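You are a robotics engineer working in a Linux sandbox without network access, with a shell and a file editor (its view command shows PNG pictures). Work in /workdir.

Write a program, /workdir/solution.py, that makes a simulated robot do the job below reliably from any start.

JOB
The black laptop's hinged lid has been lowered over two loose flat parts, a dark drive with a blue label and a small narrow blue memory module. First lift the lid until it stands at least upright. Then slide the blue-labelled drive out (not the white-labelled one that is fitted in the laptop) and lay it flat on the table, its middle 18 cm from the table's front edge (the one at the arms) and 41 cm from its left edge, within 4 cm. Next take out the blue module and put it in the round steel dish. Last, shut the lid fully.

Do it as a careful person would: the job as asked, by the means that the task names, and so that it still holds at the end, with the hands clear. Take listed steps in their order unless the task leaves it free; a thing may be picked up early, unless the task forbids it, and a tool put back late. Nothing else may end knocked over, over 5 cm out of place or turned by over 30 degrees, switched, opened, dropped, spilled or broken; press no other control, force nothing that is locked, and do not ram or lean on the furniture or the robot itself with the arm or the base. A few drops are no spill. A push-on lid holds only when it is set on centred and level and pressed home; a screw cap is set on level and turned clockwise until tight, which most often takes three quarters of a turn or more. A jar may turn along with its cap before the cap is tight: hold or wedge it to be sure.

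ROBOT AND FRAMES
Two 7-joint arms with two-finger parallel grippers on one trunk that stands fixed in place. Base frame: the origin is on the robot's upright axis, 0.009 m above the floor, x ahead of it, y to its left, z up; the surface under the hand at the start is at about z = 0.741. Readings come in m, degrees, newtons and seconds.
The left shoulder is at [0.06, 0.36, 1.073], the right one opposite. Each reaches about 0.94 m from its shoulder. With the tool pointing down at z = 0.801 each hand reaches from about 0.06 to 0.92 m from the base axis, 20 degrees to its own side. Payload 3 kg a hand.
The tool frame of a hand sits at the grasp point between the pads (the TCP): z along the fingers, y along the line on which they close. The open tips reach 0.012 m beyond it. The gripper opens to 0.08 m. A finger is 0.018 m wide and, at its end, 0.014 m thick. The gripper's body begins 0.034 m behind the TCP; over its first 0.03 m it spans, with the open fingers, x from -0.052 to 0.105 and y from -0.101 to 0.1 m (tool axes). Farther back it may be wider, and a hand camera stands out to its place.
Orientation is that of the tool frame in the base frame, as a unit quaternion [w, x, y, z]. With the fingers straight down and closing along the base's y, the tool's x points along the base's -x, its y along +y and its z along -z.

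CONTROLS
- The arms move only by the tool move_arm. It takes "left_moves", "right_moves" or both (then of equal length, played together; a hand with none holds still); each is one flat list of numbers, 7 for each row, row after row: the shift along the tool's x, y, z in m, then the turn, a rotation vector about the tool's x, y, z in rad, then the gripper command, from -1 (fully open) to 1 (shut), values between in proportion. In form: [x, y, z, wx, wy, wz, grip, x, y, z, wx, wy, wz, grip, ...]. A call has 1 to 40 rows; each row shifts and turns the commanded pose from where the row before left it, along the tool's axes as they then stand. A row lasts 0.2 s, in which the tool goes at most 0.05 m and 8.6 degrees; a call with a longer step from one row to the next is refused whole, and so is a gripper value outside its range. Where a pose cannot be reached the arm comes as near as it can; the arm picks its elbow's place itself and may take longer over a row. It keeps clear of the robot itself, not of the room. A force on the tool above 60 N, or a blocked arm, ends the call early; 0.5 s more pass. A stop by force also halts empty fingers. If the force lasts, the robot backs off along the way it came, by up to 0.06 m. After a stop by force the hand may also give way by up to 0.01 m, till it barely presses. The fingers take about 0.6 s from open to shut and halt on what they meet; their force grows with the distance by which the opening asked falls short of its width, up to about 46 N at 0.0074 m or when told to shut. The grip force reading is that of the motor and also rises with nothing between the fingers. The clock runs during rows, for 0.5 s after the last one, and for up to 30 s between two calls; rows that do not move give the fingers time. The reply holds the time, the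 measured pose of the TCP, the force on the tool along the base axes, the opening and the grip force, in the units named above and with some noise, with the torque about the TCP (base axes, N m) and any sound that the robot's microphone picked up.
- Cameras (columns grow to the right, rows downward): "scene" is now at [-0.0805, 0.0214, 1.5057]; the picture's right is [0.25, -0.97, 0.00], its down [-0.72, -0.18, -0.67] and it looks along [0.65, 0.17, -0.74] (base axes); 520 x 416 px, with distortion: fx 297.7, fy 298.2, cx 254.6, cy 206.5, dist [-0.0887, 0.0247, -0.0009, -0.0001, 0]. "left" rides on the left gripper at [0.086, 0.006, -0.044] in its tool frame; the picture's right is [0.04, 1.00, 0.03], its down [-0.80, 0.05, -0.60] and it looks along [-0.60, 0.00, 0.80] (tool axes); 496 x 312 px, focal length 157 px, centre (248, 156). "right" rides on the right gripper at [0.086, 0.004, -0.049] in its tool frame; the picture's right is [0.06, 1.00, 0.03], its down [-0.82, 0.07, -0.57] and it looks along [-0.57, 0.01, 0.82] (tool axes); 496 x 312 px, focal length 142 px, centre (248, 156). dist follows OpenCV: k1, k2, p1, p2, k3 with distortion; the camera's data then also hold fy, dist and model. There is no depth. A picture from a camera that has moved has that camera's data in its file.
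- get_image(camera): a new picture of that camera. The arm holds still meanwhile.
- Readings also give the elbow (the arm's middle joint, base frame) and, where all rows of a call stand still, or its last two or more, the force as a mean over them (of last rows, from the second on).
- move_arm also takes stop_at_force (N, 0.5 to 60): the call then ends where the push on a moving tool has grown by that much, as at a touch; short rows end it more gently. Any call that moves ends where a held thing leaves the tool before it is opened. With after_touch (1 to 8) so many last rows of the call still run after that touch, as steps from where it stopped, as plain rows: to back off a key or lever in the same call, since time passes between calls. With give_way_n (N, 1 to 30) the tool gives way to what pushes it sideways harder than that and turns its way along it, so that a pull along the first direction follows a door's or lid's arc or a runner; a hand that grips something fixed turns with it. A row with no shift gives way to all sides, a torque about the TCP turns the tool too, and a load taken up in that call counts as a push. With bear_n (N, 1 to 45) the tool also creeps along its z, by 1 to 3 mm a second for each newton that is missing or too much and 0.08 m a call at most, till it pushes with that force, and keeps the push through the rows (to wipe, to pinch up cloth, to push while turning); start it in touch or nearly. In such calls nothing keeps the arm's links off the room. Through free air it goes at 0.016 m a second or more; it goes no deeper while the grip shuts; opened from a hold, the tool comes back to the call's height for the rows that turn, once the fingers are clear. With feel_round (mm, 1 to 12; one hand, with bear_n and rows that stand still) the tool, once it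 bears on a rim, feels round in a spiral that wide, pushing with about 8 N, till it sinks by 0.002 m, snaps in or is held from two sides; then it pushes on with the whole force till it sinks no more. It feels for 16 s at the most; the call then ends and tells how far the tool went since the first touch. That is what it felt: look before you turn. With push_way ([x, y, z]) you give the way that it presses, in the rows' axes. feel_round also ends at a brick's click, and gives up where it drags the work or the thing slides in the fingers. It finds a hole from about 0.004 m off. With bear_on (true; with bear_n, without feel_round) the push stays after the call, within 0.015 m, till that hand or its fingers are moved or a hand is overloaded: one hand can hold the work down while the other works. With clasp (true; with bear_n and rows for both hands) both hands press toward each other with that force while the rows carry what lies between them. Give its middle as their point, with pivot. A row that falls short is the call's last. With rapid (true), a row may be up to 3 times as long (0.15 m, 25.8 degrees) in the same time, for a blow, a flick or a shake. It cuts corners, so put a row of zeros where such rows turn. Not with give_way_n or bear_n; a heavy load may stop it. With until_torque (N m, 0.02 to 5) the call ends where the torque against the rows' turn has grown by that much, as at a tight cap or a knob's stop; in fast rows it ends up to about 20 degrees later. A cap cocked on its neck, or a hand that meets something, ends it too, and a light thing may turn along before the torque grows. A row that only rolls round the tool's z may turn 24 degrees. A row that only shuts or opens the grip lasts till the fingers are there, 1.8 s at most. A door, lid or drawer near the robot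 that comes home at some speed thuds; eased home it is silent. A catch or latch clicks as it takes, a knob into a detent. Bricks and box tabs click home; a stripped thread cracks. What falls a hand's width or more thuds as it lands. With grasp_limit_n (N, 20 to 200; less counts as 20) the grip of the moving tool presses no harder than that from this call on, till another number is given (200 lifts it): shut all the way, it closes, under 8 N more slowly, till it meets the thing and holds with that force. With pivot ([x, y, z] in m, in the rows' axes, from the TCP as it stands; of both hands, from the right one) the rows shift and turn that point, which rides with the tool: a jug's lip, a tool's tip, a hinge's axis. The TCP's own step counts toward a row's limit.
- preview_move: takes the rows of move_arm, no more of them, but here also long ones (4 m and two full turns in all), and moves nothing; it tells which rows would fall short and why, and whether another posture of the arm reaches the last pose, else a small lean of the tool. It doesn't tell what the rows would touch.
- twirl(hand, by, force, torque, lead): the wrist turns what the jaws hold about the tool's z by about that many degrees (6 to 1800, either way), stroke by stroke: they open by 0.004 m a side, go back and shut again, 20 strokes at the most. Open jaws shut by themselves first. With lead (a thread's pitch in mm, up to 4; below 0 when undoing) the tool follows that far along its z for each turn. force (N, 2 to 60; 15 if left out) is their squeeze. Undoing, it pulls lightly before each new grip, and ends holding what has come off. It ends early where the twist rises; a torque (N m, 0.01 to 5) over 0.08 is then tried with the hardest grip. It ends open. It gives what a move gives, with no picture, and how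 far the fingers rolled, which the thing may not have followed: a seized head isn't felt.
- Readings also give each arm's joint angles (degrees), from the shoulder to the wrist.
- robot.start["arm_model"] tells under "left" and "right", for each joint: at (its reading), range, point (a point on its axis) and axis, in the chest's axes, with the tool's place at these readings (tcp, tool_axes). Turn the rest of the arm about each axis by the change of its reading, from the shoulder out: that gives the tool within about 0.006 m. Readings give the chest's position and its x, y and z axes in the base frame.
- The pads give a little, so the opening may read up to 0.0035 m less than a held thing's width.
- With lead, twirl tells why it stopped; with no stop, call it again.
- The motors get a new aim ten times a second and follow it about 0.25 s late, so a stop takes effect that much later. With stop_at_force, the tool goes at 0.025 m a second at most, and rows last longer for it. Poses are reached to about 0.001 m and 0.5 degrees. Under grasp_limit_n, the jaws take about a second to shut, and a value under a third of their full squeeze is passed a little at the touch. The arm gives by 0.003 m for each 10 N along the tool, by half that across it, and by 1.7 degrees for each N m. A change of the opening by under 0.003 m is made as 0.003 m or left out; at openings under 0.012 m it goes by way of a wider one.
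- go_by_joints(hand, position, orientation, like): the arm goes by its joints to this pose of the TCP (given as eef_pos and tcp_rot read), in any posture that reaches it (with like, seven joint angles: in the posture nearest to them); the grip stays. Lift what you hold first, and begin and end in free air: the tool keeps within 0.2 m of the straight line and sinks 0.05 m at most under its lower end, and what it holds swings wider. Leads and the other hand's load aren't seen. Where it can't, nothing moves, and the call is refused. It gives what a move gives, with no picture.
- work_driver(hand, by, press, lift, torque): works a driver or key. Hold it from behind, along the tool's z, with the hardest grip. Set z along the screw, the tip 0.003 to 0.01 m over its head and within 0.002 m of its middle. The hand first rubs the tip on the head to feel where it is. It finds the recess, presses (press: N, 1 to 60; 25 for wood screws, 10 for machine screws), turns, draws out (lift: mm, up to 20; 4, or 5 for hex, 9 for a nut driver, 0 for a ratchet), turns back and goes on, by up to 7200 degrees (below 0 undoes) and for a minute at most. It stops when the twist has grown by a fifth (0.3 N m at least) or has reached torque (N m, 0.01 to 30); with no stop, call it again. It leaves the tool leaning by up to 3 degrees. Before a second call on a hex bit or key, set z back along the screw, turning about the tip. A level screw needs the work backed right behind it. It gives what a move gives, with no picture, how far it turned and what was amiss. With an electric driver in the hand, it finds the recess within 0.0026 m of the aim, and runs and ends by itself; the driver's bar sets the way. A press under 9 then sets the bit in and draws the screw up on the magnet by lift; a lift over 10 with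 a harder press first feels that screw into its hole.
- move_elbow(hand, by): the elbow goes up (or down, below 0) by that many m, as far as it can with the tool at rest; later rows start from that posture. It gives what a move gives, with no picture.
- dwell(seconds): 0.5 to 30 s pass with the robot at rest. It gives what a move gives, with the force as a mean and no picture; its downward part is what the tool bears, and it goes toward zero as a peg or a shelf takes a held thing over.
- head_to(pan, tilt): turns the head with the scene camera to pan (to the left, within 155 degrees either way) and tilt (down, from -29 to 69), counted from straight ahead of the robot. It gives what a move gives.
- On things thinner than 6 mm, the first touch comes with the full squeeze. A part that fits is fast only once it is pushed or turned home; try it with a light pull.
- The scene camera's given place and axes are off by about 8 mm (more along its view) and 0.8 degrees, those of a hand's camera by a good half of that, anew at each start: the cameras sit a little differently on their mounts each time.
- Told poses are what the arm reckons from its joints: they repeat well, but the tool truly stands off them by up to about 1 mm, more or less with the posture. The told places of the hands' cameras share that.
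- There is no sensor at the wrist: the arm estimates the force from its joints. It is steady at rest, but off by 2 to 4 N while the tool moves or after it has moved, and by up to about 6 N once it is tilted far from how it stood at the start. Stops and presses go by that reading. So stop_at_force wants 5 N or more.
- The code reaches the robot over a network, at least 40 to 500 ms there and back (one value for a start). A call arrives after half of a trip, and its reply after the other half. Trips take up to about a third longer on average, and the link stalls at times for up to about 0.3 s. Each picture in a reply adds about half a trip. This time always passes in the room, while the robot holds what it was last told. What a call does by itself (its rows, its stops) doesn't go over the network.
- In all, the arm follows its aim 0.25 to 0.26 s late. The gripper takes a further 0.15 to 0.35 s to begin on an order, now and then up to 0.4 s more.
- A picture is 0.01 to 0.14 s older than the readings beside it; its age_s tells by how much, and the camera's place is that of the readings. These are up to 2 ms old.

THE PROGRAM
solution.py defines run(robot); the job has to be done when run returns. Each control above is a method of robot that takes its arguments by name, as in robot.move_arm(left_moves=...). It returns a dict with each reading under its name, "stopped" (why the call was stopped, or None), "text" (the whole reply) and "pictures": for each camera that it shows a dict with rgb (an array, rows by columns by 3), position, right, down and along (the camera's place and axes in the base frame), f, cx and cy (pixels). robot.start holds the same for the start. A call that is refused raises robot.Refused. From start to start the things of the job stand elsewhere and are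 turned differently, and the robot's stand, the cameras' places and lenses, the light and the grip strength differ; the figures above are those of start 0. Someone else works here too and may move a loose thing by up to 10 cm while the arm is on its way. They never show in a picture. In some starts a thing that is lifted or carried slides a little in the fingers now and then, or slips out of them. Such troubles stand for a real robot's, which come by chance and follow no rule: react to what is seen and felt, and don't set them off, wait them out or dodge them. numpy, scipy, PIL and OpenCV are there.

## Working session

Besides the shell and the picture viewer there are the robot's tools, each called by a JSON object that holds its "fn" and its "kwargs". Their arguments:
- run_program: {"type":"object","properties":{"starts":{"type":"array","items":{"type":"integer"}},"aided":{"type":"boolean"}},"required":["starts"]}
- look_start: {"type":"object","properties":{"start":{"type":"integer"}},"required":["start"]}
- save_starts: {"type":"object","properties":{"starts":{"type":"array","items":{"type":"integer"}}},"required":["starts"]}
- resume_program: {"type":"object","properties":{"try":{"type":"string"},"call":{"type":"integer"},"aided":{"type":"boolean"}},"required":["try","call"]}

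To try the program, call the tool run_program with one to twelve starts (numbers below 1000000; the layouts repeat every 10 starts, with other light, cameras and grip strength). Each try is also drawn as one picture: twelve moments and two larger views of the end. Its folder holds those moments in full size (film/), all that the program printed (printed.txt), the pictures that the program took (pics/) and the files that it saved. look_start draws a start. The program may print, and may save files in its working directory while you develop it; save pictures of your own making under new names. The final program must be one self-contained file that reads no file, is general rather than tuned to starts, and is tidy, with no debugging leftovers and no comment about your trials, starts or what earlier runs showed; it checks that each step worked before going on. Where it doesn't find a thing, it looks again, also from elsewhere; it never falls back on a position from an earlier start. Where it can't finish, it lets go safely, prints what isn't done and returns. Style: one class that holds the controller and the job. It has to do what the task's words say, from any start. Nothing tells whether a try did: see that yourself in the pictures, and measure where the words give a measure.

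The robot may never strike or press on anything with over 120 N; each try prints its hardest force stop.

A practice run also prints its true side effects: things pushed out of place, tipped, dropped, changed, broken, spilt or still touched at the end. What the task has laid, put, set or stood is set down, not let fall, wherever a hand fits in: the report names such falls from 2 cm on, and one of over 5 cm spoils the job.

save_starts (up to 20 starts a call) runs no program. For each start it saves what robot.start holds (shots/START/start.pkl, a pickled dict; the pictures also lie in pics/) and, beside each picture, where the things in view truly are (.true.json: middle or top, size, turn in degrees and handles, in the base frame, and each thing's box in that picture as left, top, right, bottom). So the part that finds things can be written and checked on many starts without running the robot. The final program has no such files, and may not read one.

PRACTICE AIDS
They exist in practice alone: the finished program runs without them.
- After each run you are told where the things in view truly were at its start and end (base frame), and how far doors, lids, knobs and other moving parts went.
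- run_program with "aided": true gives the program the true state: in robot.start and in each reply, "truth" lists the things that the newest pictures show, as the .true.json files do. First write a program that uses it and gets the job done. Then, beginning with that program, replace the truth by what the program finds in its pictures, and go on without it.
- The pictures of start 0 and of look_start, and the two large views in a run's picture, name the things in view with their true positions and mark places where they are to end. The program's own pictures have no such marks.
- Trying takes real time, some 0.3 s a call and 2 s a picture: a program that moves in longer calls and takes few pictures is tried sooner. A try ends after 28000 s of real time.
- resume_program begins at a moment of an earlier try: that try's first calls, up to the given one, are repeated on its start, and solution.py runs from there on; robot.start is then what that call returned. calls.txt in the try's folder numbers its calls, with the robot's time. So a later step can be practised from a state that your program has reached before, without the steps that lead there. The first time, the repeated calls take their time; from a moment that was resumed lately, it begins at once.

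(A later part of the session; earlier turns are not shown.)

{"fn": "run_program", "kwargs": {"starts": [60,63,65,66,68,69], "aided": true}}

```text
start 60: the program ran to its end; ended at 374 s after 230 calls; force stops 0; side effects: none; picture: runs/021_start60/film.png
truly, at the start (base frame, m): laptop screen lid middle [0.736, 0.162, 0.787], turned to 15.0 degrees (shut 0.0, open 130.0); solid state drive middle [0.745, 0.078, 0.755], turned 166.0 degrees; table front strip top [0.43, -0.286, 0.741], turned -83.0 degrees; steel screw dish middle [0.31, 0.231, 0.752], turned -64.0 degrees; clear purple screwdriver middle [0.658, 0.37, 0.746], turned 61.0 degrees; green socket board middle [0.694, 0.295, 0.75], turned -58.0 degrees; left laptop speaker middle [0.633, 0.168, 0.748], turned -58.0 degrees; memory module middle [0.677, 0.172, 0.748], turned -58.0 degrees; tweezer leaf middle [0.63, -0.122, 0.746], turned to -0.0 degrees (shut 0.0, open 3.0); steel tweezers middle [0.633, -0.117, 0.742], turned 52.0 degrees; opened laptop middle [0.732, 0.159, 0.748], turned -58.0 degrees
truly, at the end (base frame, m): laptop screen lid middle [0.832, 0.221, 0.854], turned to 100.2 degrees (shut 0.0, open 130.0); solid state drive middle [0.441, 0.016, 0.744], turned -87.0 degrees; table front strip top [0.43, -0.286, 0.741], turned -83.0 degrees; blue memory module middle [0.355, 0.216, 0.76], turned 169.0 degrees; steel screw dish middle [0.315, 0.228, 0.752], turned -63.0 degrees; clear purple screwdriver middle [0.658, 0.37, 0.746], turned 61.0 degrees; old laptop keyboard middle [0.675, -0.446, 0.744], turned -29.0 degrees; laptop top case middle [0.677, -0.439, 0.745], turned -29.0 degrees; green socket board middle [0.693, 0.294, 0.75],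 turned -58.0 degrees
truly, parts that move: laptop screen lid turns from 0 (shut) to 130 (open) degrees: 15 at the start, 14.4 to 100.2 on the way, 100.2 at the end; tweezer leaf turns from 0 (shut) to 3 (open) degrees: -0 at the start, -0 to -0 on the way, -0 at the end; keyboard ribbon fold turns from 0 (shut) to 80 (open) degrees: -1.6 at the start, -1.6 to -1.6 on the way, -1.6 at the end; keyboard ribbon root turns from 0 (shut) to 80 (open) degrees: -1.8 at the start, -1.8 to -1.8 on the way, -1.8 at the end; silver foil tape turns from 0 (shut) to 150 (open) degrees: -0 at the start, -0 to -0 on the way, -0 at the end
Stopped: the module was not found. Not done: put the module in the dish; shut the lid; check that both parts still lie in their places; draw the hands back.

start 63: the program ran to its end; ended at 450 s after 318 calls; force stops 0; side effects: none; picture: runs/021_start63/film.png
truly, at the start (base frame, m): laptop screen lid middle [0.778, 0.003, 0.794], turned to 15.0 degrees (shut 0.0, open 130.0); solid state drive middle [0.714, -0.069, 0.762], turned 38.0 degrees; table front strip top [0.4, -0.374, 0.748], turned -93.0 degrees; steel screw dish middle [0.456, 0.103, 0.759], turned -63.0 degrees; tweezer leaf middle [0.626, -0.222, 0.753], turned to -0.0 degrees (shut 0.0, open 3.0); steel tweezers middle [0.626, -0.216, 0.749], turned 88.0 degrees; clear purple screwdriver middle [0.68, 0.202, 0.753], turned 19.0 degrees; yellow-capped precision screwdriver middle [0.72, -0.291, 0.753], turned 27.0 degrees
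truly, at the end (base frame, m): laptop screen lid middle [0.889, -0.028, 0.86], turned to 100.8 degrees (shut 0.0, open 130.0); solid state drive middle [0.466, -0.079, 0.751], turned -78.0 degrees; table front strip top [0.4, -0.374, 0.748], turned -93.0 degrees; blue memory module middle [0.543, 0.101, 0.761], turned 173.0 degrees; steel screw dish middle [0.456, 0.103, 0.759], turned -63.0 degrees; old laptop keyboard middle [0.609, -0.575, 0.751], turned -147.0 degrees; tweezer leaf middle [0.626, -0.222, 0.753], turned to -0.0 degrees (shut 0.0, open 3.0); steel tweezers middle [0.626, -0.216, 0.749], turned 88.0 degrees; laptop top case middle [0.614, -0.58, 0.752], turned -147.0 degrees; clear purple screwdriver middle [0.68, 0.202, 0.753], turned 19.0 degrees; yellow-capped precision screwdriver middle [0.72, -0.291, 0.753], turned 27.0 degrees
truly, parts that move: laptop screen lid turns from 0 (shut) to 130 (open) degrees: 15 at the start, 14.5 to 100.8 on the way, 100.8 at the end; tweezer leaf turns from 0 (shut) to 3 (open) degrees: -0 at the start, -0 to -0 on the way, -0 at the end; silver foil tape turns from 0 (shut) to 150 (open) degrees: -0 at the start, -0 to -0 on the way, -0 at the end
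Stopped: the module could not be brought to its place. Not done: put the module in the dish; shut the lid; check that both parts still lie in their places; draw the hands back.

start 65: the program ran to its end; ended at 381 s after 222 calls; force stops 0; side effects: none; picture: runs/021_start65/film.png
truly, at the start (base frame, m): laptop screen lid middle [0.757, 0.078, 0.797], turned to 15.0 degrees (shut 0.0, open 130.0); solid state drive middle [0.746, -0.006, 0.766], turned -105.0 degrees; table front strip top [0.396, -0.324, 0.752], turned -90.0 degrees; steel screw dish middle [0.435, 0.113, 0.763], turned 167.0 degrees; clear purple screwdriver middle [0.661, 0.292, 0.757], turned -19.0 degrees; tweezer leaf middle [0.646, -0.176, 0.757], turned to -0.0 degrees (shut 0.0, open 3.0); steel tweezers middle [0.649, -0.172, 0.752], turned 47.0 degrees; green socket board middle [0.738, 0.216, 0.761], turned -68.0 degrees
truly, at the end (base frame, m): laptop screen lid middle [0.752, 0.077, 0.772], turned to -0.0 degrees (shut 0.0, open 130.0); solid state drive middle [0.445, -0.024, 0.755], turned -93.0 degrees; table front strip top [0.396, -0.324, 0.752], turned -90.0 degrees; blue memory module middle [0.417, 0.111, 0.757], turned 2.0 degrees; steel screw dish middle [0.426, 0.112, 0.763], turned 166.0 degrees; old laptop keyboard middle [0.604, -0.522, 0.755], turned -81.0 degrees; clear purple screwdriver middle [0.661, 0.292, 0.757], turned -19.0 degrees; laptop top case middle [0.611, -0.52, 0.756], turned -81.0 degrees; silver foil tape middle [0.639, -0.538, 0.758], turned to -0.0 degrees (shut 0.0, open 150.0); keyboard ribbon fold middle [0.682, -0.497, 0.768], turned to -1.6 degrees (shut 0.0, open 80.0); keyboard ribbon end middle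 [0.696, -0.493, 0.773], turned to -0.0 degrees (shut 0.0, open 80.0)
truly, parts that move: laptop screen lid turns from 0 (shut) to 130 (open) degrees: 15 at the start, -0 to 101.3 on the way, -0 at the end; tweezer leaf turns from 0 (shut) to 3 (open) degrees: -0 at the start, -0 to -0 on the way, -0 at the end; silver foil tape turns from 0 (shut) to 150 (open) degrees: -0 at the start, -0 to -0 on the way, -0 at the end; keyboard ribbon fold turns from 0 (shut) to 80 (open) degrees: -1.6 at the start, -1.6 to -1.6 on the way, -1.6 at the end; keyboard ribbon end turns from 0 (shut) to 80 (open) degrees: -0 at the start, -0 to -0 on the way, -0 at the end; keyboard ribbon root turns from 0 (shut) to 80 (open) degrees: -1.8 at the start, -1.8 to -1.8 on the way, -1.8 at the end
Done: the drive lies on the table, the module is in the dish and the lid is shut.

start 66: the program ran to its end; ended at 430 s after 240 calls; force stops 0; side effects: screw dish was pushed out of place; picture: runs/021_start66/film.png
truly, at the start (base frame, m): laptop screen lid middle [0.778, 0.026, 0.801], turned to 15.0 degrees (shut 0.0, open 130.0); solid state drive middle [0.773, -0.072, 0.769], turned 144.0 degrees; table front strip top [0.444, -0.39, 0.756], turned -87.0 degrees; steel screw dish middle [0.402, 0.092, 0.767], turned 103.0 degrees; tweezer leaf middle [0.705, -0.238, 0.761], turned to -0.0 degrees (shut 0.0, open 3.0); steel tweezers middle [0.705, -0.233, 0.756], turned 91.0 degrees; right laptop speaker middle [0.712, -0.061, 0.762], turned -71.0 degrees; long black and orange screwdriver middle [0.836, -0.167, 0.763], turned 5.0 degrees; thick black screwdriver middle [0.833, -0.184, 0.765], turned 9.0 degrees; clear purple screwdriver middle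 [0.63, 0.199, 0.761], turned 34.0 degrees; yellow-capped precision screwdriver middle [0.822, -0.259, 0.761], turned -13.0 degrees
truly, at the end (base frame, m): laptop screen lid middle [0.773, 0.026, 0.776], turned to -0.0 degrees (shut 0.0, open 130.0); solid state drive middle [0.476, -0.092, 0.759], turned 86.0 degrees; table front strip top [0.444, -0.39, 0.756], turned -87.0 degrees; blue memory module middle [0.379, 0.117, 0.761], turned 157.0 degrees; steel screw dish middle [0.381, 0.118, 0.767], turned 31.0 degrees; clear purple screwdriver middle [0.63, 0.199, 0.761], turned 34.0 degrees; old laptop keyboard middle [0.682, -0.565, 0.759], turned -122.0 degrees
truly, parts that move: laptop screen lid turns from 0 (shut) to 130 (open) degrees: 15 at the start, -0 to 100.2 on the way, -0 at the end; tweezer leaf turns from 0 (shut) to 3 (open) degrees: -0 at the start, -0 to -0 on the way, -0 at the end
Done: the drive lies on the table, the module is in the dish and the lid is shut.

start 68: the program ran to its end; ended at 384 s after 217 calls; force stops 0; side effects: none; picture: runs/021_start68/film.png
truly, at the start (base frame, m): laptop screen lid middle [0.772, 0.025, 0.792], turned to 15.0 degrees (shut 0.0, open 130.0); solid state drive middle [0.728, -0.052, 0.76], turned -77.0 degrees; table front strip top [0.444, -0.38, 0.746], turned -88.0 degrees; steel screw dish middle [0.466, 0.23, 0.758], turned 151.0 degrees; tweezer leaf middle [0.676, -0.224, 0.751], turned to -0.0 degrees (shut 0.0, open 3.0); steel tweezers middle [0.68, -0.22, 0.747], turned 46.0 degrees; yellow-capped precision screwdriver middle [0.792, -0.25, 0.752], turned -4.0 degrees; long black and orange screwdriver middle [0.841, -0.165, 0.754], turned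 4.0 degrees; thick black screwdriver middle [0.837, -0.182, 0.756], turned 8.0 degrees; clear purple screwdriver middle [0.658, 0.225, 0.751], turned 6.0 degrees; right laptop speaker middle [0.682, -0.036, 0.753], turned -89.0 degrees; slim pink screwdriver middle [0.816, -0.22, 0.75], turned 176.0 degrees
truly, at the end (base frame, m): laptop screen lid middle [0.884, 0.023, 0.86], turned to 97.3 degrees (shut 0.0, open 130.0); solid state drive middle [0.481, -0.078, 0.75], turned -81.0 degrees; table front strip top [0.444, -0.38, 0.746], turned -88.0 degrees; blue memory module middle [0.541, 0.174, 0.76], turned 149.0 degrees; steel screw dish middle [0.477, 0.23, 0.758], turned 146.0 degrees; old laptop keyboard middle [0.652, -0.553, 0.749], turned -115.0 degrees; clear purple screwdriver middle [0.658, 0.225, 0.751], turned 6.0 degrees; laptop top case middle [0.659, -0.555, 0.751], turned -115.0 degrees; tweezer leaf middle [0.676, -0.224, 0.751], turned to -0.0 degrees (shut 0.0, open 3.0)
truly, parts that move: laptop screen lid turns from 0 (shut) to 130 (open) degrees: 15 at the start, 14.4 to 97.3 on the way, 97.3 at the end; tweezer leaf turns from 0 (shut) to 3 (open) degrees: -0 at the start, -0 to -0 on the way, -0 at the end; silver foil tape turns from 0 (shut) to 150 (open) degrees: -0 at the start, -0 to -0 on the way, -0 at the end
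Stopped: the module could not be brought to its place. Not done: put the module in the dish; shut the lid; check that both parts still lie in their places; draw the hands back.

start 69: the program ran to its end; ended at 342 s after 215 calls; force stops 0; side effects: none; picture: runs/021_start69/film.png
truly, at the start (base frame, m): laptop screen lid middle [0.799, -0.05, 0.788], turned to 15.0 degrees (shut 0.0, open 130.0); solid state drive middle [0.774, -0.126, 0.757], turned -129.0 degrees; table front strip top [0.403, -0.416, 0.743], turned -97.0 degrees; steel screw dish middle [0.502, 0.139, 0.754], turned 114.0 degrees; tweezer leaf middle [0.665, -0.311, 0.748], turned to -0.0 degrees (shut 0.0, open 3.0); steel tweezers middle [0.669, -0.308, 0.743], turned 40.0 degrees
truly, at the end (base frame, m): laptop screen lid middle [0.917, -0.029, 0.855], turned to 101.0 degrees (shut 0.0, open 130.0); solid state drive middle [0.488, -0.128, 0.746], turned -94.0 degrees; table front strip top [0.403, -0.416, 0.743], turned -97.0 degrees; blue memory module middle [0.562, 0.078, 0.756], turned 127.0 degrees; steel screw dish middle [0.502, 0.139, 0.754], turned 114.0 degrees; tweezer leaf middle [0.665, -0.311, 0.748], turned to -0.0 degrees (shut 0.0, open 3.0); steel tweezers middle [0.669, -0.308, 0.743], turned 40.0 degrees; keyboard ribbon fold middle [0.656, -0.563, 0.759], turned to -1.6 degrees (shut 0.0, open 80.0); old laptop keyboard middle [0.599, -0.621, 0.746], turned -53.0 degrees; laptop top case middle [0.604, -0.616, 0.747], turned -53.0 degrees; silver foil tape middle [0.637, -0.618, 0.749], turned to -0.0 degrees (shut 0.0, open 150.0)
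truly, parts that move: laptop screen lid turns from 0 (shut) to 130 (open) degrees: 15 at the start, 14.3 to 101 on the way, 101 at the end; tweezer leaf turns from 0 (shut) to 3 (open) degrees: -0 at the start, -0 to -0 on the way, -0 at the end; keyboard ribbon fold turns from 0 (shut) to 80 (open) degrees: -1.6 at the start, -1.6 to -1.6 on the way, -1.6 at the end; silver foil tape turns from 0 (shut) to 150 (open) degrees: -0 at the start, -0 to -0 on the way, -0 at the end
Stopped: the module could not be brought to its place. Not done: put the module in the dish; shut the lid; check that both parts still lie in their places; draw the hands back.
```

```bash
cd /workdir && python dev/sm.py runs/021_*; grep -h -o "heard: [a-z, ]*" runs/021_*/log.txt | sort | uniq -c
```

```text
60: Il13 pin11.6 sw2N sw3N Il99 pkl10.9 DROP(lap0.195) SLIP pkl11.9 DROP(lap0.215) SLIP pkl13.8 ok pkl7.5 DROP(lap0.177) SLIP pkl10.4 DROP(lap0.207) SLIP pkl-0.2 DROP(dish0.062) SLIP no-m(p22) no-m(p23) no-m(p24) no-m(p25) no-m(p26) DRAG DRAG pkl-0.1 DROP(dish0.033) SLIP pkl45.5FAIL(w0.0356) pkl43.7FAIL(w0.0356) pkl45.1FAIL(w0.0367) pkl44.8FAIL(w0.0359) pkl44.8FAIL(w0.0361) no-m(p41) no-m(p42) no-m(p43) no-m(p44) no-m(p45) no-m(p46) no-m(p47)
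63: Ir14 pin12.7 sw2N sw4N Ir99(e[-3.6, -4.2, -0.4, -2.1] p6) pkr11.7 DROP(lap0.186) SLIP pkr12.6 DROP(lap0.22) SLIP pkr13.7 ok pkl8.5 DROP(lap0.165) SLIP pkl11.2 DROP(lap0.22) SLIP pkl0.5 DROP(dish0.068) SLIP no-m(p22) no-m(p23) no-m(p24) no-m(p25) no-m(p26) no-m(p28) pkl44.5FAIL(w0.0361) no-m(p29) no-m(p30) no-m(p31) no-m(p32) no-m(p33) no-m(p35) pkl45.1FAIL(w0.0399) no-m(p36) no-m(p37) no-m(p38) no-m(p39) no-m(p40) no-m(p42) pkl44.5FAIL(w0.0365) no-m(p43) no-m(p44) no-m(p45) no-m(p46) no-m(p47) no-m(p49) pkl45.2FAIL(w0.0384) no-m(p50) no-m(p51) no-m(p52) no-m(p53) no-m(p54) no-m(p56) pkl44.4FAIL(w0.0441) no-m(p57) no-m(p58) no-m(p59) no-m(p60) no-m(p61) no-m(p63) pkl44.3FAIL(w0.0437) no-m(p64) no-m(p65) no-m(p66) no-m(p67) no-m(p68) no-m(p70) pkl45.1FAIL(w0.0395) no-m(p71) no-m(p72) no-m(p73) no-m(p74) no-m(p75) no-m(p77) pkl44.5FAIL(w0.0441) no-m(p78) no-m(p79) no-m(p80) no-m(p81) no-m(p82) no-m(p84) pkl44.2FAIL(w0.0399)
65: Il14 pin11.5 sw2N sw3N Il100 pkr10.9 DROP(lap0.182) SLIP pkr13.5 DROP(lap0.233) SLIP pkr0.1 ok pkl7.6 DROP(lap0.169) SLIP pkl10.5 DROP(lap0.22) SLIP pkl0.0 DROP(dish0.094) SLIP pkl-0.4 DROP(dish0.042) SLIP pkl21.7 ok Il100 pin5.4 sw6N Il9 shut13.2 Il-1
66: Il14 pin13.2 sw5N sw4N Il99 pkr13.6 DROP(lap0.181) SLIP pkr14.2 DROP(lap0.214) SLIP pkr-0.1 ok pkl7.7 DROP(lap0.151) SLIP pkl10.2 DROP(lap0.216) SLIP pkl0.0 DROP(dish0.071) SLIP DRAG pkl-0.1 DROP(dish0.05) SLIP DRAG pkl0.0 ok Il99 pin5.6 sw3N Il9 shut9.3 Il-2
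68: Il15 pin15.6 sw7N sw2N Il96 pkr10.3 DROP(lap0.193) SLIP pkr14.2 DROP(lap0.232) SLIP pkr-0.1 ok pkl7.7 DROP(lap0.16) SLIP pkl10.4 DROP(lap0.21) SLIP pkl13.9 DROP(dish0.071) SLIP pkl-0.3 DROP(dish0.056) SLIP DRAG no-m(p26) pkl44.4FAIL(w0.0357) no-m(p28) pkl43.9FAIL(w0.036) no-m(p30) pkl45.0FAIL(w0.0355) no-m(p32) pkl44.4FAIL(w0.0356) no-m(p34) pkl44.8FAIL(w0.0357) no-m(p36) pkl44.5FAIL(w0.036) no-m(p38) pkl45.6FAIL(w0.0355)
69: Il15 pin11.7 sw4N sw4N Il101 pkr12.2 DROP(lap0.182) SLIP pkr13.8 DROP(lap0.228) SLIP pkr0.0 ok lean5 pkl8.5 DROP(lap0.183) SLIP pkl10.5 DROP(lap0.224) SLIP pkl-0.3 DROP(dish0.071) SLIP pkl-0.3 DROP(dish0.05) SLIP pkl44.7FAIL(w0.0361) pkl45.1FAIL(w0.0361) pkl45.7FAIL(w0.0361) pkl44.5FAIL(w0.0361) pkl45.0FAIL(w0.0361) pkl44.2FAIL(w0.0361) no-m(p37) pkl45.6FAIL(w0.0357) pkl44.8FAIL(w0.0361)
```

```bash
cd /workdir; cat -n dev/main.py | sed -n 1,520p
```

```text
     1	"""Open the laptop, take out the loose drive and the blue memory module, and shut the lid again.
     2	
     3	The laptop is light and its hinge can be stiff, so one hand pins the base while the other works the
     4	lid. Things are found by fitting their shapes to the pictures; heights are found by touch.
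     5	Lengths are in m and angles in degrees, all in the robot's base frame.
     6	"""
     7	from itertools import product
     8	from types import SimpleNamespace
     9	
    10	import cv2
    11	import numpy as np
    12	from scipy import ndimage
    13	from scipy.optimize import least_squares
    14	from scipy.spatial.transform import Rotation
    15	
    16	UP = np.array([0.0, 0.0, 1.0])
    17	
    18	# The robot.
    19	SIDE = {"left": 1, "right": -1}
    20	SHOULDER = {hand: np.array([0.06, 0.36 * side, 1.073]) for hand, side in SIDE.items()}
    21	TIP = 0.012                                         # from the TCP to the finger tips
    22	WRIST = 0.21                                        # from the TCP back to the wrist
    23	FOLDED = 0.31                                       # the arm cannot fold the wrist closer to the shoulder
    24	OPEN = 0.08
    25	CREEP = 0.0012                                      # length of a row where a touch is expected
    26	GIVE = 0.0004                                       # how far a finger gives way for each newton
    27	USUAL_POSTURE = [15, 25, 0, 110, -20, 35, -45]
    28	CAMERA_UP_POSTURE = [20, 20, 15, 125, -110, 45, -35]
    29	ROUGH_TABLE_HEIGHT = 0.741                          # used until the table has been touched
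    30	
    31	# The things. Outlines are boxes: from and to along [away from the hinge, left, thickness].
    32	HINGE_HEIGHT = 0.017
    33	BASE_DEPTH, RIM_HEIGHT = 0.1984, 0.014
    34	LID_LENGTH, LID_THICKNESS, HALF_WIDTH = 0.195, 0.0062, 0.150
    35	SHUT_HEIGHT = HINGE_HEIGHT + LID_THICKNESS
    36	BASE_BOX = np.array([[0.0, -HALF_WIDTH, 0.002], [BASE_DEPTH, HALF_WIDTH, RIM_HEIGHT]])
    37	LID_BOX = np.array([[0.002, -HALF_WIDTH, 0.0], [LID_LENGTH, HALF_WIDTH, LID_THICKNESS]])
    38	DISH_RADIUS, DISH_HEIGHT, DISH_FLOOR = 0.058, 0.022, 0.004
    39	# blue: size of the blue area; seat: height of what the part lies on in the laptop;
    40	# lowest: how far down the finger tips may go there without taking hold of what is fitted below.
    41	DRIVE = SimpleNamespace(name="drive", blue=(0.080, 0.060), width=0.070, thickness=0.007,
    42	                        seat=0.010, lowest=0.0112, opening=OPEN, squeeze=40, within=0.02)
    43	MODULE = SimpleNamespace(name="module", blue=(0.070, 0.023), width=0.022, thickness=0.002,
    44	                         seat=0.007, lowest=0.0, opening=0.036, squeeze=25, within=0.018)
    45	
    46	# The job.
    47	DRIVE_FROM_FRONT, DRIVE_FROM_LEFT = 0.18, 0.41
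    48	NEARLY_SHUT, HALF_OPEN, UPRIGHT, WIDE_OPEN = 24, 48, 90, 100
    49	PIN_FORCE = 45
    50	# Where the base is pinned: hooked over the front rim, or on the bare floor just behind it.
    51	RIM = SimpleNamespace(from_hinge=0.196, height=0.015, lean=55, opening=OPEN)
    52	FLOOR = SimpleNamespace(from_hinge=0.167, height=0.006, lean=42, opening=0.016)
    53	
    54	
    55	# ---------------------------------------------------------------- geometry
    56	
    57	def unit(vector):
    58	    return vector / np.linalg.norm(vector)
    59	
    60	
    61	def between(first, second, angle):
    62	    """The direction that lies `angle` from `first` toward `second`, which is square to it."""
    63	    return first * np.cos(np.radians(angle)) + second * np.sin(np.radians(angle))
    64	
    65	
    66	def heading(angle):
    67	    return np.array([np.cos(np.radians(angle)), np.sin(np.radians(angle)), 0.0])
    68	
    69	
    70	def bearing(vector):
    71	    return np.degrees(np.arctan2(vector[1], vector[0]))
    72	
    73	
    74	def nearest_yaw(yaw, wanted):
    75	    """Of the two ways along a line, the one nearer to `wanted`."""
    76	    return wanted + (yaw - wanted + 90) % 180 - 90
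    77	
    78	
    79	def easiest_yaw(hand, place, yaw):
    80	    return nearest_yaw(yaw, bearing(place - SHOULDER[hand]) - 15 * SIDE[hand])
    81	
    82	
    83	def apart(first, second):
    84	    """The distance between two places, seen from above."""
    85	    return np.hypot(first[0] - second[0], first[1] - second[1])
    86	
    87	
    88	def tool_axes(fingers, closing):
    89	    return np.column_stack([np.cross(closing, fingers), closing, fingers])
    90	
    91	
    92	def pointing_down(yaw, lean=0):
    93	    """Tool axes with the camera looking toward `yaw` and the fingers leaning that way."""
    94	    return tool_axes(between(-UP, heading(yaw), lean), heading(yaw + 90))
    95	
    96	
    97	def within_fold(hand, position, axes):
    98	    """Tool axes for a place close to the shoulder: tipped just enough to keep the wrist farther out."""
    99	    lacking = np.clip(FOLDED - apart(position - WRIST * axes[:, 2], SHOULDER[hand]), 0, WRIST / 2)
   100	    tipping = np.arcsin(lacking / WRIST) * unit(np.cross(UP, position - SHOULDER[hand]))
   101	    return Rotation.from_rotvec(tipping).as_matrix() @ axes
   102	
   103	
   104	def level_grid(centre, span, cell):
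   105	    steps = np.arange(-span, span, cell)
   106	    x, y = np.meshgrid(steps, steps)
   107	    return centre + np.stack([x, y, 0 * x], -1)
   108	
   109	
   110	def enclosing_rectangle(points):
   111	    """Middle, (length, width) and yaw of the smallest rectangle round level points."""
   112	    middle, size, yaw = cv2.minAreaRect((1000 * points[:, :2]).astype(np.float32))
   113	    return np.array(middle) / 1000, np.sort(size)[::-1] / 1000, yaw + 90 * (size[1] > size[0])
   114	
   115	
   116	# ---------------------------------------------------------------- pictures
   117	
   118	def make_view(picture):
   119	    """A white-balanced picture with its camera and its colour classes."""
   120	    rgb = cv2.GaussianBlur(np.asarray(picture["rgb"], np.float32), (0, 0), 0.6) + 1
   121	    pale = rgb[(np.ptp(rgb, axis=2) < 0.3 * rgb.max(axis=2)) & (rgb.max(axis=2) < 235)]
   122	    white = np.median(pale[pale.sum(1) >= np.percentile(pale.sum(1), 90)], axis=0)
   123	    r, g, b = (rgb * white.mean() / white).transpose(2, 0, 1)
   124	    redness = (r - g) / (r + g + 30)
   125	    glare_or_purple = (r > 0.7 * white.mean()) | (redness > 0.025)
   126	    return SimpleNamespace(
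   127	        r=r, g=g, b=b, white=white.mean(), redness=redness,
   128	        wood=(redness > 0.11) & (r - b > 0.2 * (r + b + 30)),
   129	        blueness=np.minimum(2.5 * (b - g) / (b + g + 30), (b - r) / (b + r + 30)) * ~glare_or_purple,
   130	        place=np.array(picture["position"]),
   131	        axes=np.array([picture["right"], picture["down"], picture["along"]]),
   132	        focal=np.array([picture["f"], picture.get("fy", picture["f"])]),
   133	        centre=np.array([picture["cx"], picture["cy"]]) - 0.5,
   134	        lens=picture.get("dist", np.zeros(5)))
   135	
   136	
   137	def remounted(view, tool, error):
   138	    """The view with its camera shifted (m) and turned (rad) by `error`, given in the tool's axes."""
   139	    turn = Rotation.from_rotvec(tool @ error[3:]).as_matrix()
   140	    return SimpleNamespace(**{**vars(view), "place": view.place + tool @ error[:3], "axes": view.axes @ turn.T})
   141	
   142	
   143	def project(view, points):
   144	    local = (points - view.place) @ view.axes.T
   145	    depth = np.maximum(local[..., 2], 1e-4)
   146	    x, y = local[..., 0] / depth, local[..., 1] / depth
   147	    k1, k2, p1, p2, k3 = view.lens
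   148	    rr = np.minimum(x * x + y * y, 2.5)
   149	    radial = 1 + rr * (k1 + rr * (k2 + rr * k3))
   150	    bent = [x * radial + 2 * p1 * x * y + p2 * (rr + 2 * x * x), y * radial + 2 * p2 * x * y + p1 * (rr + 2 * y * y)]
   151	    return np.stack(bent, -1) * view.focal + view.centre
   152	
   153	
   154	def sample(image, pixels):
   155	    pixels = np.clip(pixels, -100, 10000).astype(np.float32)
   156	    return cv2.remap(np.asarray(image, np.float32), pixels, None, cv2.INTER_LINEAR)
   157	
   158	
   159	def project_edges(view, points, along, outward):
   160	    """Pixels of points on edges, their outward normals in the picture, and which are in view."""
   161	    pixels = project(view, points)
   162	    tangents = project(view, points + 1e-4 * along) - pixels
   163	    normals = tangents[:, ::-1] * [1, -1] / (np.linalg.norm(tangents, axis=1, keepdims=True) + 1e-12)
   164	    normals *= np.sign((normals * (project(view, points + 1e-4 * outward) - pixels)).sum(1, keepdims=True))
   165	    return pixels, normals, ((pixels > 3) & (pixels < np.array(view.r.shape[::-1]) - 4)).all(1)
   166	
   167	
   168	def fit_outline(outline, guess, spread, contrast, inside, outside, reaches):
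   169	    """Adjust parameters until outline(parameters) lies on the picture's edges.
   170	
   171	    An edge is where `contrast` rises from class `inside` to class `outside`; it is sought within each of
   172	    `reaches` (pixels) in turn. Returns the parameters, the points that lie on an edge and those in view.
   173	    """
   174	    change = np.zeros(len(guess))
   175	    for reach in reaches:
   176	        pixels, normals, visible = outline(guess + change * spread)
   177	        offsets = np.arange(-reach - 3, reach + 3.1, 0.25)
   178	        across = pixels[:, None] + offsets[:, None] * normals[:, None]
   179	        rise = ndimage.gaussian_filter1d(sample(contrast, across), 4, order=1, mode="nearest")[:, 12:-12]
   180	        rise *= (sample(inside, across)[:, :-24] > 0.5) & (sample(outside, across)[:, 24:] > 0.5)
   181	        offset = offsets[12 + rise.argmax(1)]
   182	        found = visible & (rise.max(1) > 0.5) & (np.abs(offset) < reach)
   183	        edges = pixels + offset[:, None] * normals
   184	
   185	        def misses(trial):
   186	            return ((outline(guess + trial * spread)[0] - edges) * normals).sum(1)
   187	
   188	        def cost(trial):
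   189	            miss = misses(trial)[found] / max(0.6, reach / 5)
   190	            return np.r_[2 * np.sign(miss) * np.sqrt(np.log1p(miss ** 2)), trial]
   191	
   192	        change = least_squares(cost, change, max_nfev=15).x
   193	    return guess + change * spread, found & (np.abs(misses(change)) < 1.5), visible
   194	
   195	
   196	def best_match(marks, grid, template, yaws):
   197	    """Score, place and yaw at which template(along, across) best matches marks on a level grid."""
   198	    cell = grid[0, 1, 0] - grid[0, 0, 0]
   199	    steps = cell * np.arange(-round(0.085 / cell), round(0.085 / cell) + 1)
   200	    x, y = np.meshgrid(steps, steps)
   201	    matches = []
   202	    for yaw in yaws:
   203	        kernel = template(between(x, y, yaw), between(y, -x, yaw))
   204	        scores = cv2.filter2D(marks, -1, kernel / kernel[kernel > 0].sum(), borderType=cv2.BORDER_CONSTANT)
   205	        matches.append((scores.max(), grid.reshape(-1, 3)[scores.argmax()], yaw))
   206	    return max(matches, key=lambda match: match[0])
   207	
   208	
   209	# ---------------------------------------------------------------- finding things (None: not found)
   210	
   211	def find_mount_error(view, position, tool):
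   212	    """How a hand camera sits off its told place, from the open finger tips seen against the table."""
   213	    edges = [[[0.009, side * y, 0.0097], [0, 1, 0], [0, 0, 1]]
   214	             for side in (-1, 1) for y in np.linspace(0.042, 0.051, 10)]
   215	    edges += [[[0.009, side * 0.0538, z], [0, 0, 1], [0, side, 0]]
   216	              for side in (-1, 1) for z in np.linspace(-0.002, 0.007, 10)]
   217	    points, along, outward = np.array(edges).transpose(1, 0, 2) @ tool.T
   218	    error, on_edge, _ = fit_outline(
   219	        lambda error: project_edges(remounted(view, tool, error), position + points, along, outward),
   220	        np.zeros(6), np.repeat([0.004, 0.006], 3), view.r - view.b, ~view.wood, view.wood, (26, 16, 8, 3))
   221	    return error if on_edge.reshape(4, -1).sum(1).min() >= 6 else None
   222	
   223	
   224	def table_top(view):
   225	    """The table's pixels, told strictly from a brownish floor."""
   226	    return view.redness > 0.7 * np.percentile(view.redness, 95)
   227	
   228	
   229	def find_table_roughly(view, height):
   230	    """x, y and yaw of the table's front left corner."""
   231	    grid = level_grid(np.array([0.65, 0.1, height]), 0.6, 0.004)
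   232	    top = ndimage.binary_opening(sample(table_top(view), project(view, grid)) > 0.5, iterations=3)
   233	    labels, count = ndimage.label(top)
   234	    if count == 0:
   235	        return None
   236	    points = grid[labels == 1 + np.bincount(labels.ravel())[1:].argmax()]
   237	    yaw = (enclosing_rectangle(points)[2] + 45) % 90 - 45
   238	    deep, left = heading(yaw), heading(yaw + 90)
   239	    return np.r_[((points @ deep).min() * deep + (points @ left).max() * left)[:2], yaw]
   240	
   241	
   242	def fit_table(view, guess, height):
   243	    """The table's front left corner, from its two edges seen from above."""
   244	    steps = np.linspace(0.05, 0.5, 30)[:, None]
   245	
   246	    def outline(corner):
   247	        deep, left = np.tile(heading(corner[2]), (30, 1)), np.tile(heading(corner[2] + 90), (30, 1))
   248	        points = np.r_[corner[:2], height] + np.r_[-steps * left, steps * deep]
   249	        return project_edges(view, points, np.r_[left, deep], np.r_[-deep, left])
   250	
   251	    top = table_top(view)
   252	    corner, on_edge, _ = fit_outline(outline, guess, np.array([0.05, 0.05, 5]), view.g - view.r, top, ~top, (40, 12, 4))
   253	    return corner if on_edge.reshape(2, -1).sum(1).min() >= 12 else None
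   254	
   255	
   256	def find_bare_spot(view, near):
   257	    """A place on the table with room round it for the open fingers."""
   258	    grid = level_grid(near, 0.25, 0.005)
   259	    bare = ndimage.binary_closing(sample(table_top(view), project(view, grid)) > 0.5)
   260	    room = np.minimum(0.005 * ndimage.distance_transform_edt(bare), 0.14)
   261	    return grid.reshape(-1, 3)[(room - 0.2 * np.linalg.norm(grid - near, axis=2)).argmax()]
   262	
   263	
   264	# Points on the long edges of a unit box, the edges' directions, and the normals of the faces beside them.
   265	BOX_EDGES = np.array(
   266	    [[[u, a, b], [1, 0, 0], [0, 2 * a - 1, 0], [0, 0, 2 * b - 1]]
   267	     for u in np.linspace(0.08, 0.92, 16) for a in (0, 1) for b in (0, 1)]
   268	    + [[[a, u, b], [0, 1, 0], [2 * a - 1, 0, 0], [0, 0, 2 * b - 1]]
   269	       for u in np.linspace(0.05, 0.95, 24) for a in (0, 1) for b in (0, 1)]).transpose(1, 0, 2)
   270	
   271	
   272	def laptop_boxes(laptop, height):
   273	    """Origin, axes and box of base and lid, for a laptop given as x and y of the hinge, yaw and lid angle."""
   274	    foot, front, left = np.r_[laptop[:2], height], -heading(laptop[2]), heading(laptop[2] + 90)
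   275	    lid_axes = np.array([between(front, UP, laptop[3]), left, between(front, UP, laptop[3] + 90)])
   276	    return (foot, np.array([front, left, UP]), BASE_BOX), (foot + HINGE_HEIGHT * UP, lid_axes, LID_BOX)
   277	
   278	
   279	def laptop_outline(view, laptop, height):
   280	    """The edges of base and lid that are seen against the background."""
   281	    base, lid = laptop_boxes(laptop, height)
   282	    shares, along, face, next_face = BOX_EDGES
   283	    pieces = []
   284	    for (origin, axes, box), (other_origin, other_axes, other_box) in ((base, lid), (lid, base)):
   285	        points = origin + (box[0] + shares * (box[1] - box[0])) @ axes
   286	        rays = points - view.place
   287	        pixels, normals, visible = project_edges(view, points, along @ axes, (face + next_face) @ axes)
   288	        on_contour = (rays * (face @ axes)).sum(1) * (rays * (next_face @ axes)).sum(1) < 0
   289	        walls = other_box + [[-0.003, 0, -0.004], [0, 0, 0.004]] - other_axes @ (view.place - other_origin)
   290	        crossings = walls[:, None] / (rays @ other_axes.T + 1e-12)
   291	        past_other = crossings.min(0).max(1) > crossings.max(0).min(1)
   292	        pieces.append((pixels, normals, visible & on_contour & past_other))
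   293	    return [np.concatenate(piece) for piece in zip(*pieces)]
   294	
   295	
   296	def fit_laptop(view, guess, height, lid_spread):
   297	    """The laptop near a guess, and the share of its outline that lies on edges in the picture."""
   298	    laptop, on_edge, visible = fit_outline(
   299	        lambda laptop: laptop_outline(view, laptop, height), guess, np.array([0.02, 0.02, 8, lid_spread]),
   300	        view.r - 0.7 * view.b, ~view.wood & (view.r < 0.75 * view.white), view.wood | (view.r > 0.6 * view.white),
   301	        (14, 6, 3))
   302	    return laptop, on_edge.sum() / max(visible.sum(), 60)
   303	
   304	
   305	def search_laptop(view, around, height, span, turn, lid_angles):
   306	    """The laptop anywhere within `span` and `turn` of x, y and yaw in `around`."""
   307	    dark = np.where(~view.wood & (view.g < 0.5 * view.white), 1.0, -1.0)
   308	
   309	    def covered_dark(laptop):
   310	        cover = np.zeros(dark.shape, np.uint8)
   311	        for origin, axes, box in laptop_boxes(laptop, height):
   312	            corners = project(view, origin + np.array(list(product(*box.T))) @ axes)
   313	            cv2.fillConvexPoly(cover, cv2.convexHull(np.int32(corners.clip(-3000, 3000).round())), 1)
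   314	        return dark[cover > 0].sum()
   315	
   316	    def with_best_lid(base):
   317	        return max((np.r_[base[:3], lid] for lid in lid_angles), key=covered_dark)
   318	
   319	    shifts = np.arange(-span, span + 0.01, 0.03)
   320	    guesses = [with_best_lid(around[:3] + change) for change in product(shifts, shifts, range(-turn, turn + 1, 15))]
   321	    guesses.sort(key=covered_dark, reverse=True)
   322	    fits = []
   323	    while guesses and len(fits) < 8:
   324	        rough, _ = fit_laptop(view, guesses[0], height, 10)
   325	        fits.append(fit_laptop(view, with_best_lid(rough), height, 5))
   326	        guesses = [guess for guess in guesses if apart(guess, guesses[0]) > 0.02]
   327	    laptop, share = max(fits, key=lambda fit: fit[1])
   328	    return laptop if share > 0.55 else None
   329	
   330	
   331	def find_dish(view, around, span):
   332	    """The dish's middle; `around` lies at the height of its rim."""
   333	    def template(x, y):
   334	        return np.where(np.hypot(x, y) < DISH_RADIUS, 1.0, -1.0 * (np.hypot(x, y) < 1.42 * DISH_RADIUS))
   335	
   336	    grid = level_grid(around, span, 0.002)
   337	    steel = np.where(view.wood, -1.0, view.r > 0.22 * view.white)
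   338	    score, middle, _ = best_match(sample(steel, project(view, grid)), grid, template, [0])
   339	    return middle if score > 1.05 else None
   340	
   341	
   342	def find_part(view, part, around, span, others):
   343	    """Middle and yaw of a part's blue area, away from the `others`; `around` lies at the height of its top."""
   344	    def beyond(along, across):
   345	        return np.maximum(0.5 * (np.abs(along) - part.blue[0] / 2), np.abs(across) - part.blue[1] / 2)
   346	
   347	    def template(along, across):
   348	        outside = beyond(along, across)
   349	        return (outside < 0.001) - 2.5 * ((outside > 0.005) & (outside < 0.018))
   350	
   351	    def misfit(rectangle):
   352	        return np.abs(np.log(rectangle[1] / part.blue + 1e-6)).max()
   353	
   354	    grid = level_grid(around, span, 0.002)
   355	    blue = sample(np.clip(view.blueness / 0.1 - 0.7, 0, 1), project(view, grid))
   356	    for other in others:
   357	        blue[np.linalg.norm(grid - other, axis=2) < 0.06] = 0
   358	    for _ in range(4):
   359	        score, middle, yaw = best_match(blue, grid, template, range(0, 180, 5))
   360	        if score < 0.04:
   361	            break
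   362	        patch = level_grid(middle, 0.07, 0.0005)
   363	        near = beyond((patch - middle) @ heading(yaw), (patch - middle) @ heading(yaw + 90)) < 0.009
   364	        blueness = near * ndimage.grey_opening(sample(view.blueness, project(view, patch)), 4)
   365	        areas = [patch[blueness > least] for least in (0.2, 0.15, 0.1, 0.06) if blueness.max() > least]
   366	        best = min(map(enclosing_rectangle, areas), key=misfit, default=None)
   367	        if best is not None and misfit(best) < 0.3:
   368	            return np.r_[best[0], around[2]], best[2]
   369	        blue[np.linalg.norm(grid - middle, axis=2) < 0.045] = 0
   370	    return None
   371	
   372	
   373	class LaptopJob:
   374	    """The controller and the job. A step that cannot be done raises RuntimeError."""
   375	
   376	    def __init__(self, robot):
   377	        self.robot = robot
   378	        self.readings = robot.start
   379	        self.opening = {hand: OPEN for hand in SIDE}
   380	        self.mount_error = {}
   381	        self.table = ROUGH_TABLE_HEIGHT
   382	        self.laptop = None                          # x and y of the hinge's middle, yaw, lid angle
   383	        self.lid_force = 0.0                        # what the hinge was last felt to need
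   384	        self.dish = None
   385	        self.drive_goal = None
   386	        self.seen_at = {}
   387	        self.held = None                            # which hand holds which part, and how
   388	
   389	    # ------------------------------------------------------------ controller
   390	
   391	    def pose(self, hand):
   392	        w, x, y, z = self.readings[hand + "_tcp_rot"]
   393	        return np.array(self.readings[hand + "_eef_pos"]), Rotation.from_quat([x, y, z, w]).as_matrix()
   394	
   395	    def force(self, hand):
   396	        return np.array(self.readings[hand + "_ft_force"])
   397	
   398	    def tip_height(self, hand):
   399	        return self.pose(hand)[0][2] - TIP - self.table
   400	
   401	    def above(self, place, height):
   402	        return np.array([place[0], place[1], self.table + height])
   403	
   404	    def rows(self, hand, poses, step=0.045, turn_step=8):
   405	        """Rows of move_arm that lead the hand in straight lines through (position, axes) poses."""
   406	        position, axes = self.pose(hand)
   407	        rows = []
   408	        for target, target_axes in poses:
   409	            shift = target - position
   410	            turn = Rotation.from_matrix(axes.T @ within_fold(hand, target, target_axes)).as_rotvec()
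   411	            count = 1 + int(max(np.linalg.norm(shift) / step, np.degrees(np.linalg.norm(turn)) / turn_step))
   412	            for _ in range(count):
   413	                rows.append([*(axes.T @ shift / count), *(turn / count), 1 - 2 * self.opening[hand] / OPEN])
   414	                axes = axes @ Rotation.from_rotvec(turn / count).as_matrix()
   415	            position = target
   416	        return np.array(rows)
   417	
   418	    def play(self, hand, rows, **options):
   419	        """Run rows; returns why they were stopped, or None."""
   420	        for first in range(0, len(rows), 40):
   421	            moves = {hand + "_moves": rows[first:first + 40].ravel().tolist()}
   422	            self.readings = self.robot.move_arm(**moves, **options)
   423	            if self.readings["stopped"]:
   424	                return self.readings["stopped"]
   425	        return None
   426	
   427	    def move(self, hand, *poses, step=0.045, **options):
   428	        return self.play(hand, self.rows(hand, poses, step), **options)
   429	
   430	    def shift(self, hand, by, step=0.02, **options):
   431	        position, axes = self.pose(hand)
   432	        return self.move(hand, (position + by, axes), step=step, **options)
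   433	
   434	    def stand(self, hand, count, **options):
   435	        return self.play(hand, np.tile([0, 0, 0, 0, 0, 0, 1 - 2 * self.opening[hand] / OPEN], (count, 1)), **options)
   436	
   437	    def travel(self, hand, *poses, step=0.045):
   438	        """Move through free air and make sure of having arrived."""
   439	        stopped = self.move(hand, *poses, step=step)
   440	        if not stopped and np.linalg.norm(self.pose(hand)[0] - poses[-1][0]) > 0.003:
   441	            stopped = self.move(hand, poses[-1], step=0.02)
   442	        if stopped or np.linalg.norm(self.pose(hand)[0] - poses[-1][0]) > 0.02:
   443	            raise RuntimeError(f"the {hand} hand did not get where it had to ({stopped or 'out of reach'})")
   444	
   445	    def change_posture(self, hand, pose, posture):
   446	        """Take up a posture at a pose or, where the arm finds no way there, higher and more to its own side."""
   447	        x, y, z, w = Rotation.from_matrix(pose[1]).as_quat().tolist()
   448	        for aside, higher in ((0, 0), (0.06, 0.03), (0.12, 0), (0, 0.08), (0.2, 0.08)):
   449	            position = pose[0] + [0, aside * SIDE[hand], higher]
   450	            try:
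   451	                self.readings = self.robot.go_by_joints(
   452	                    hand=hand, position=position.tolist(), orientation=[w, x, y, z], like=posture)
   453	            except self.robot.Refused:
   454	                continue
   455	            if self.readings["stopped"]:
   456	                raise RuntimeError(f"the {hand} arm was stopped ({self.readings['stopped']})")
   457	            return
   458	        raise RuntimeError(f"the {hand} arm found no way to turn its hand over")
   459	
   460	    def touch_down(self, hand, lowest, force=6):
   461	        """Lower the finger tips slowly, to the height `lowest` at most; tells whether they met something.
   462	
   463	        The force reading wanders, so a stop counts only if the next one comes at the same height.
   464	        """
   465	        last_stop = np.inf
   466	        for _ in range(6):
   467	            stopped = self.shift(hand, (lowest - self.tip_height(hand)) * UP, step=CREEP, stop_at_force=force)
   468	            if not stopped or "left the tool" in stopped:
   469	                return self.tip_height(hand) > last_stop - 0.001
   470	            if self.tip_height(hand) > last_stop - 0.001:
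   471	                break
   472	            last_stop = self.tip_height(hand)
   473	        return True
   474	
   475	    def grip(self, hand, opening, **options):
   476	        self.opening[hand] = opening
   477	        self.stand(hand, 4, **options)
   478	
   479	    def rest_pose(self, hand):
   480	        return self.above([0.42, 0.40 * SIDE[hand]], 0.33), pointing_down(0)
   481	
   482	    def rest(self, hand):
   483	        """Rise, and go to the hand's own side, out of the other's way and the scene camera's view."""
   484	        position, axes = self.pose(hand)
   485	        if np.linalg.norm(position - self.rest_pose(hand)[0]) > 0.02:
   486	            self.opening[hand] = OPEN
   487	            risen = np.r_[position[0] - 0.03, position[1], max(position[2], self.table + 0.15)]
   488	            self.travel(hand, (risen, axes), self.rest_pose(hand))
   489	
   490	    def look(self, camera):
   491	        view = make_view(self.robot.get_image(camera=camera)["pictures"][camera])
   492	        if camera in self.mount_error:
   493	            view = remounted(view, self.pose(camera)[1], self.mount_error[camera])
   494	        return view
   495	
   496	    # ------------------------------------------------------------ getting to know the table
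   497	
   498	    def survey(self):
   499	        for hand in SIDE:
   500	            self.rest(hand)
   501	        view, corner = self.look_over_table()
   502	        spot = find_bare_spot(view, self.on_table(corner, DRIVE_FROM_FRONT, DRIVE_FROM_LEFT))
   503	        self.feel_table("right", spot)
   504	        self.calibrate_camera("right", spot)
   505	        self.rest("right")
   506	        self.calibrate_camera("left", spot)
   507	        self.measure_table_edges("left", corner)
   508	
   509	    def on_table(self, corner, from_front, from_left, height=0.0):
   510	        return self.above(corner, height) + from_front * heading(corner[2]) - from_left * heading(corner[2] + 90)
   511	
   512	    def look_over_table(self):
   513	        """Rough places of laptop and dish; returns the view and the table's corner."""
   514	        for pan, tilt in ((8, 50), (18, 42), (-4, 46)):
   515	            self.robot.head_to(pan=pan, tilt=tilt)
   516	            view = self.look("scene")
   517	            corner = find_table_roughly(view, self.table)
   518	            if corner is None:
   519	                continue
   520	            around = np.r_[self.on_table(corner, 0.5, 0.38)[:2], corner[2]]
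```

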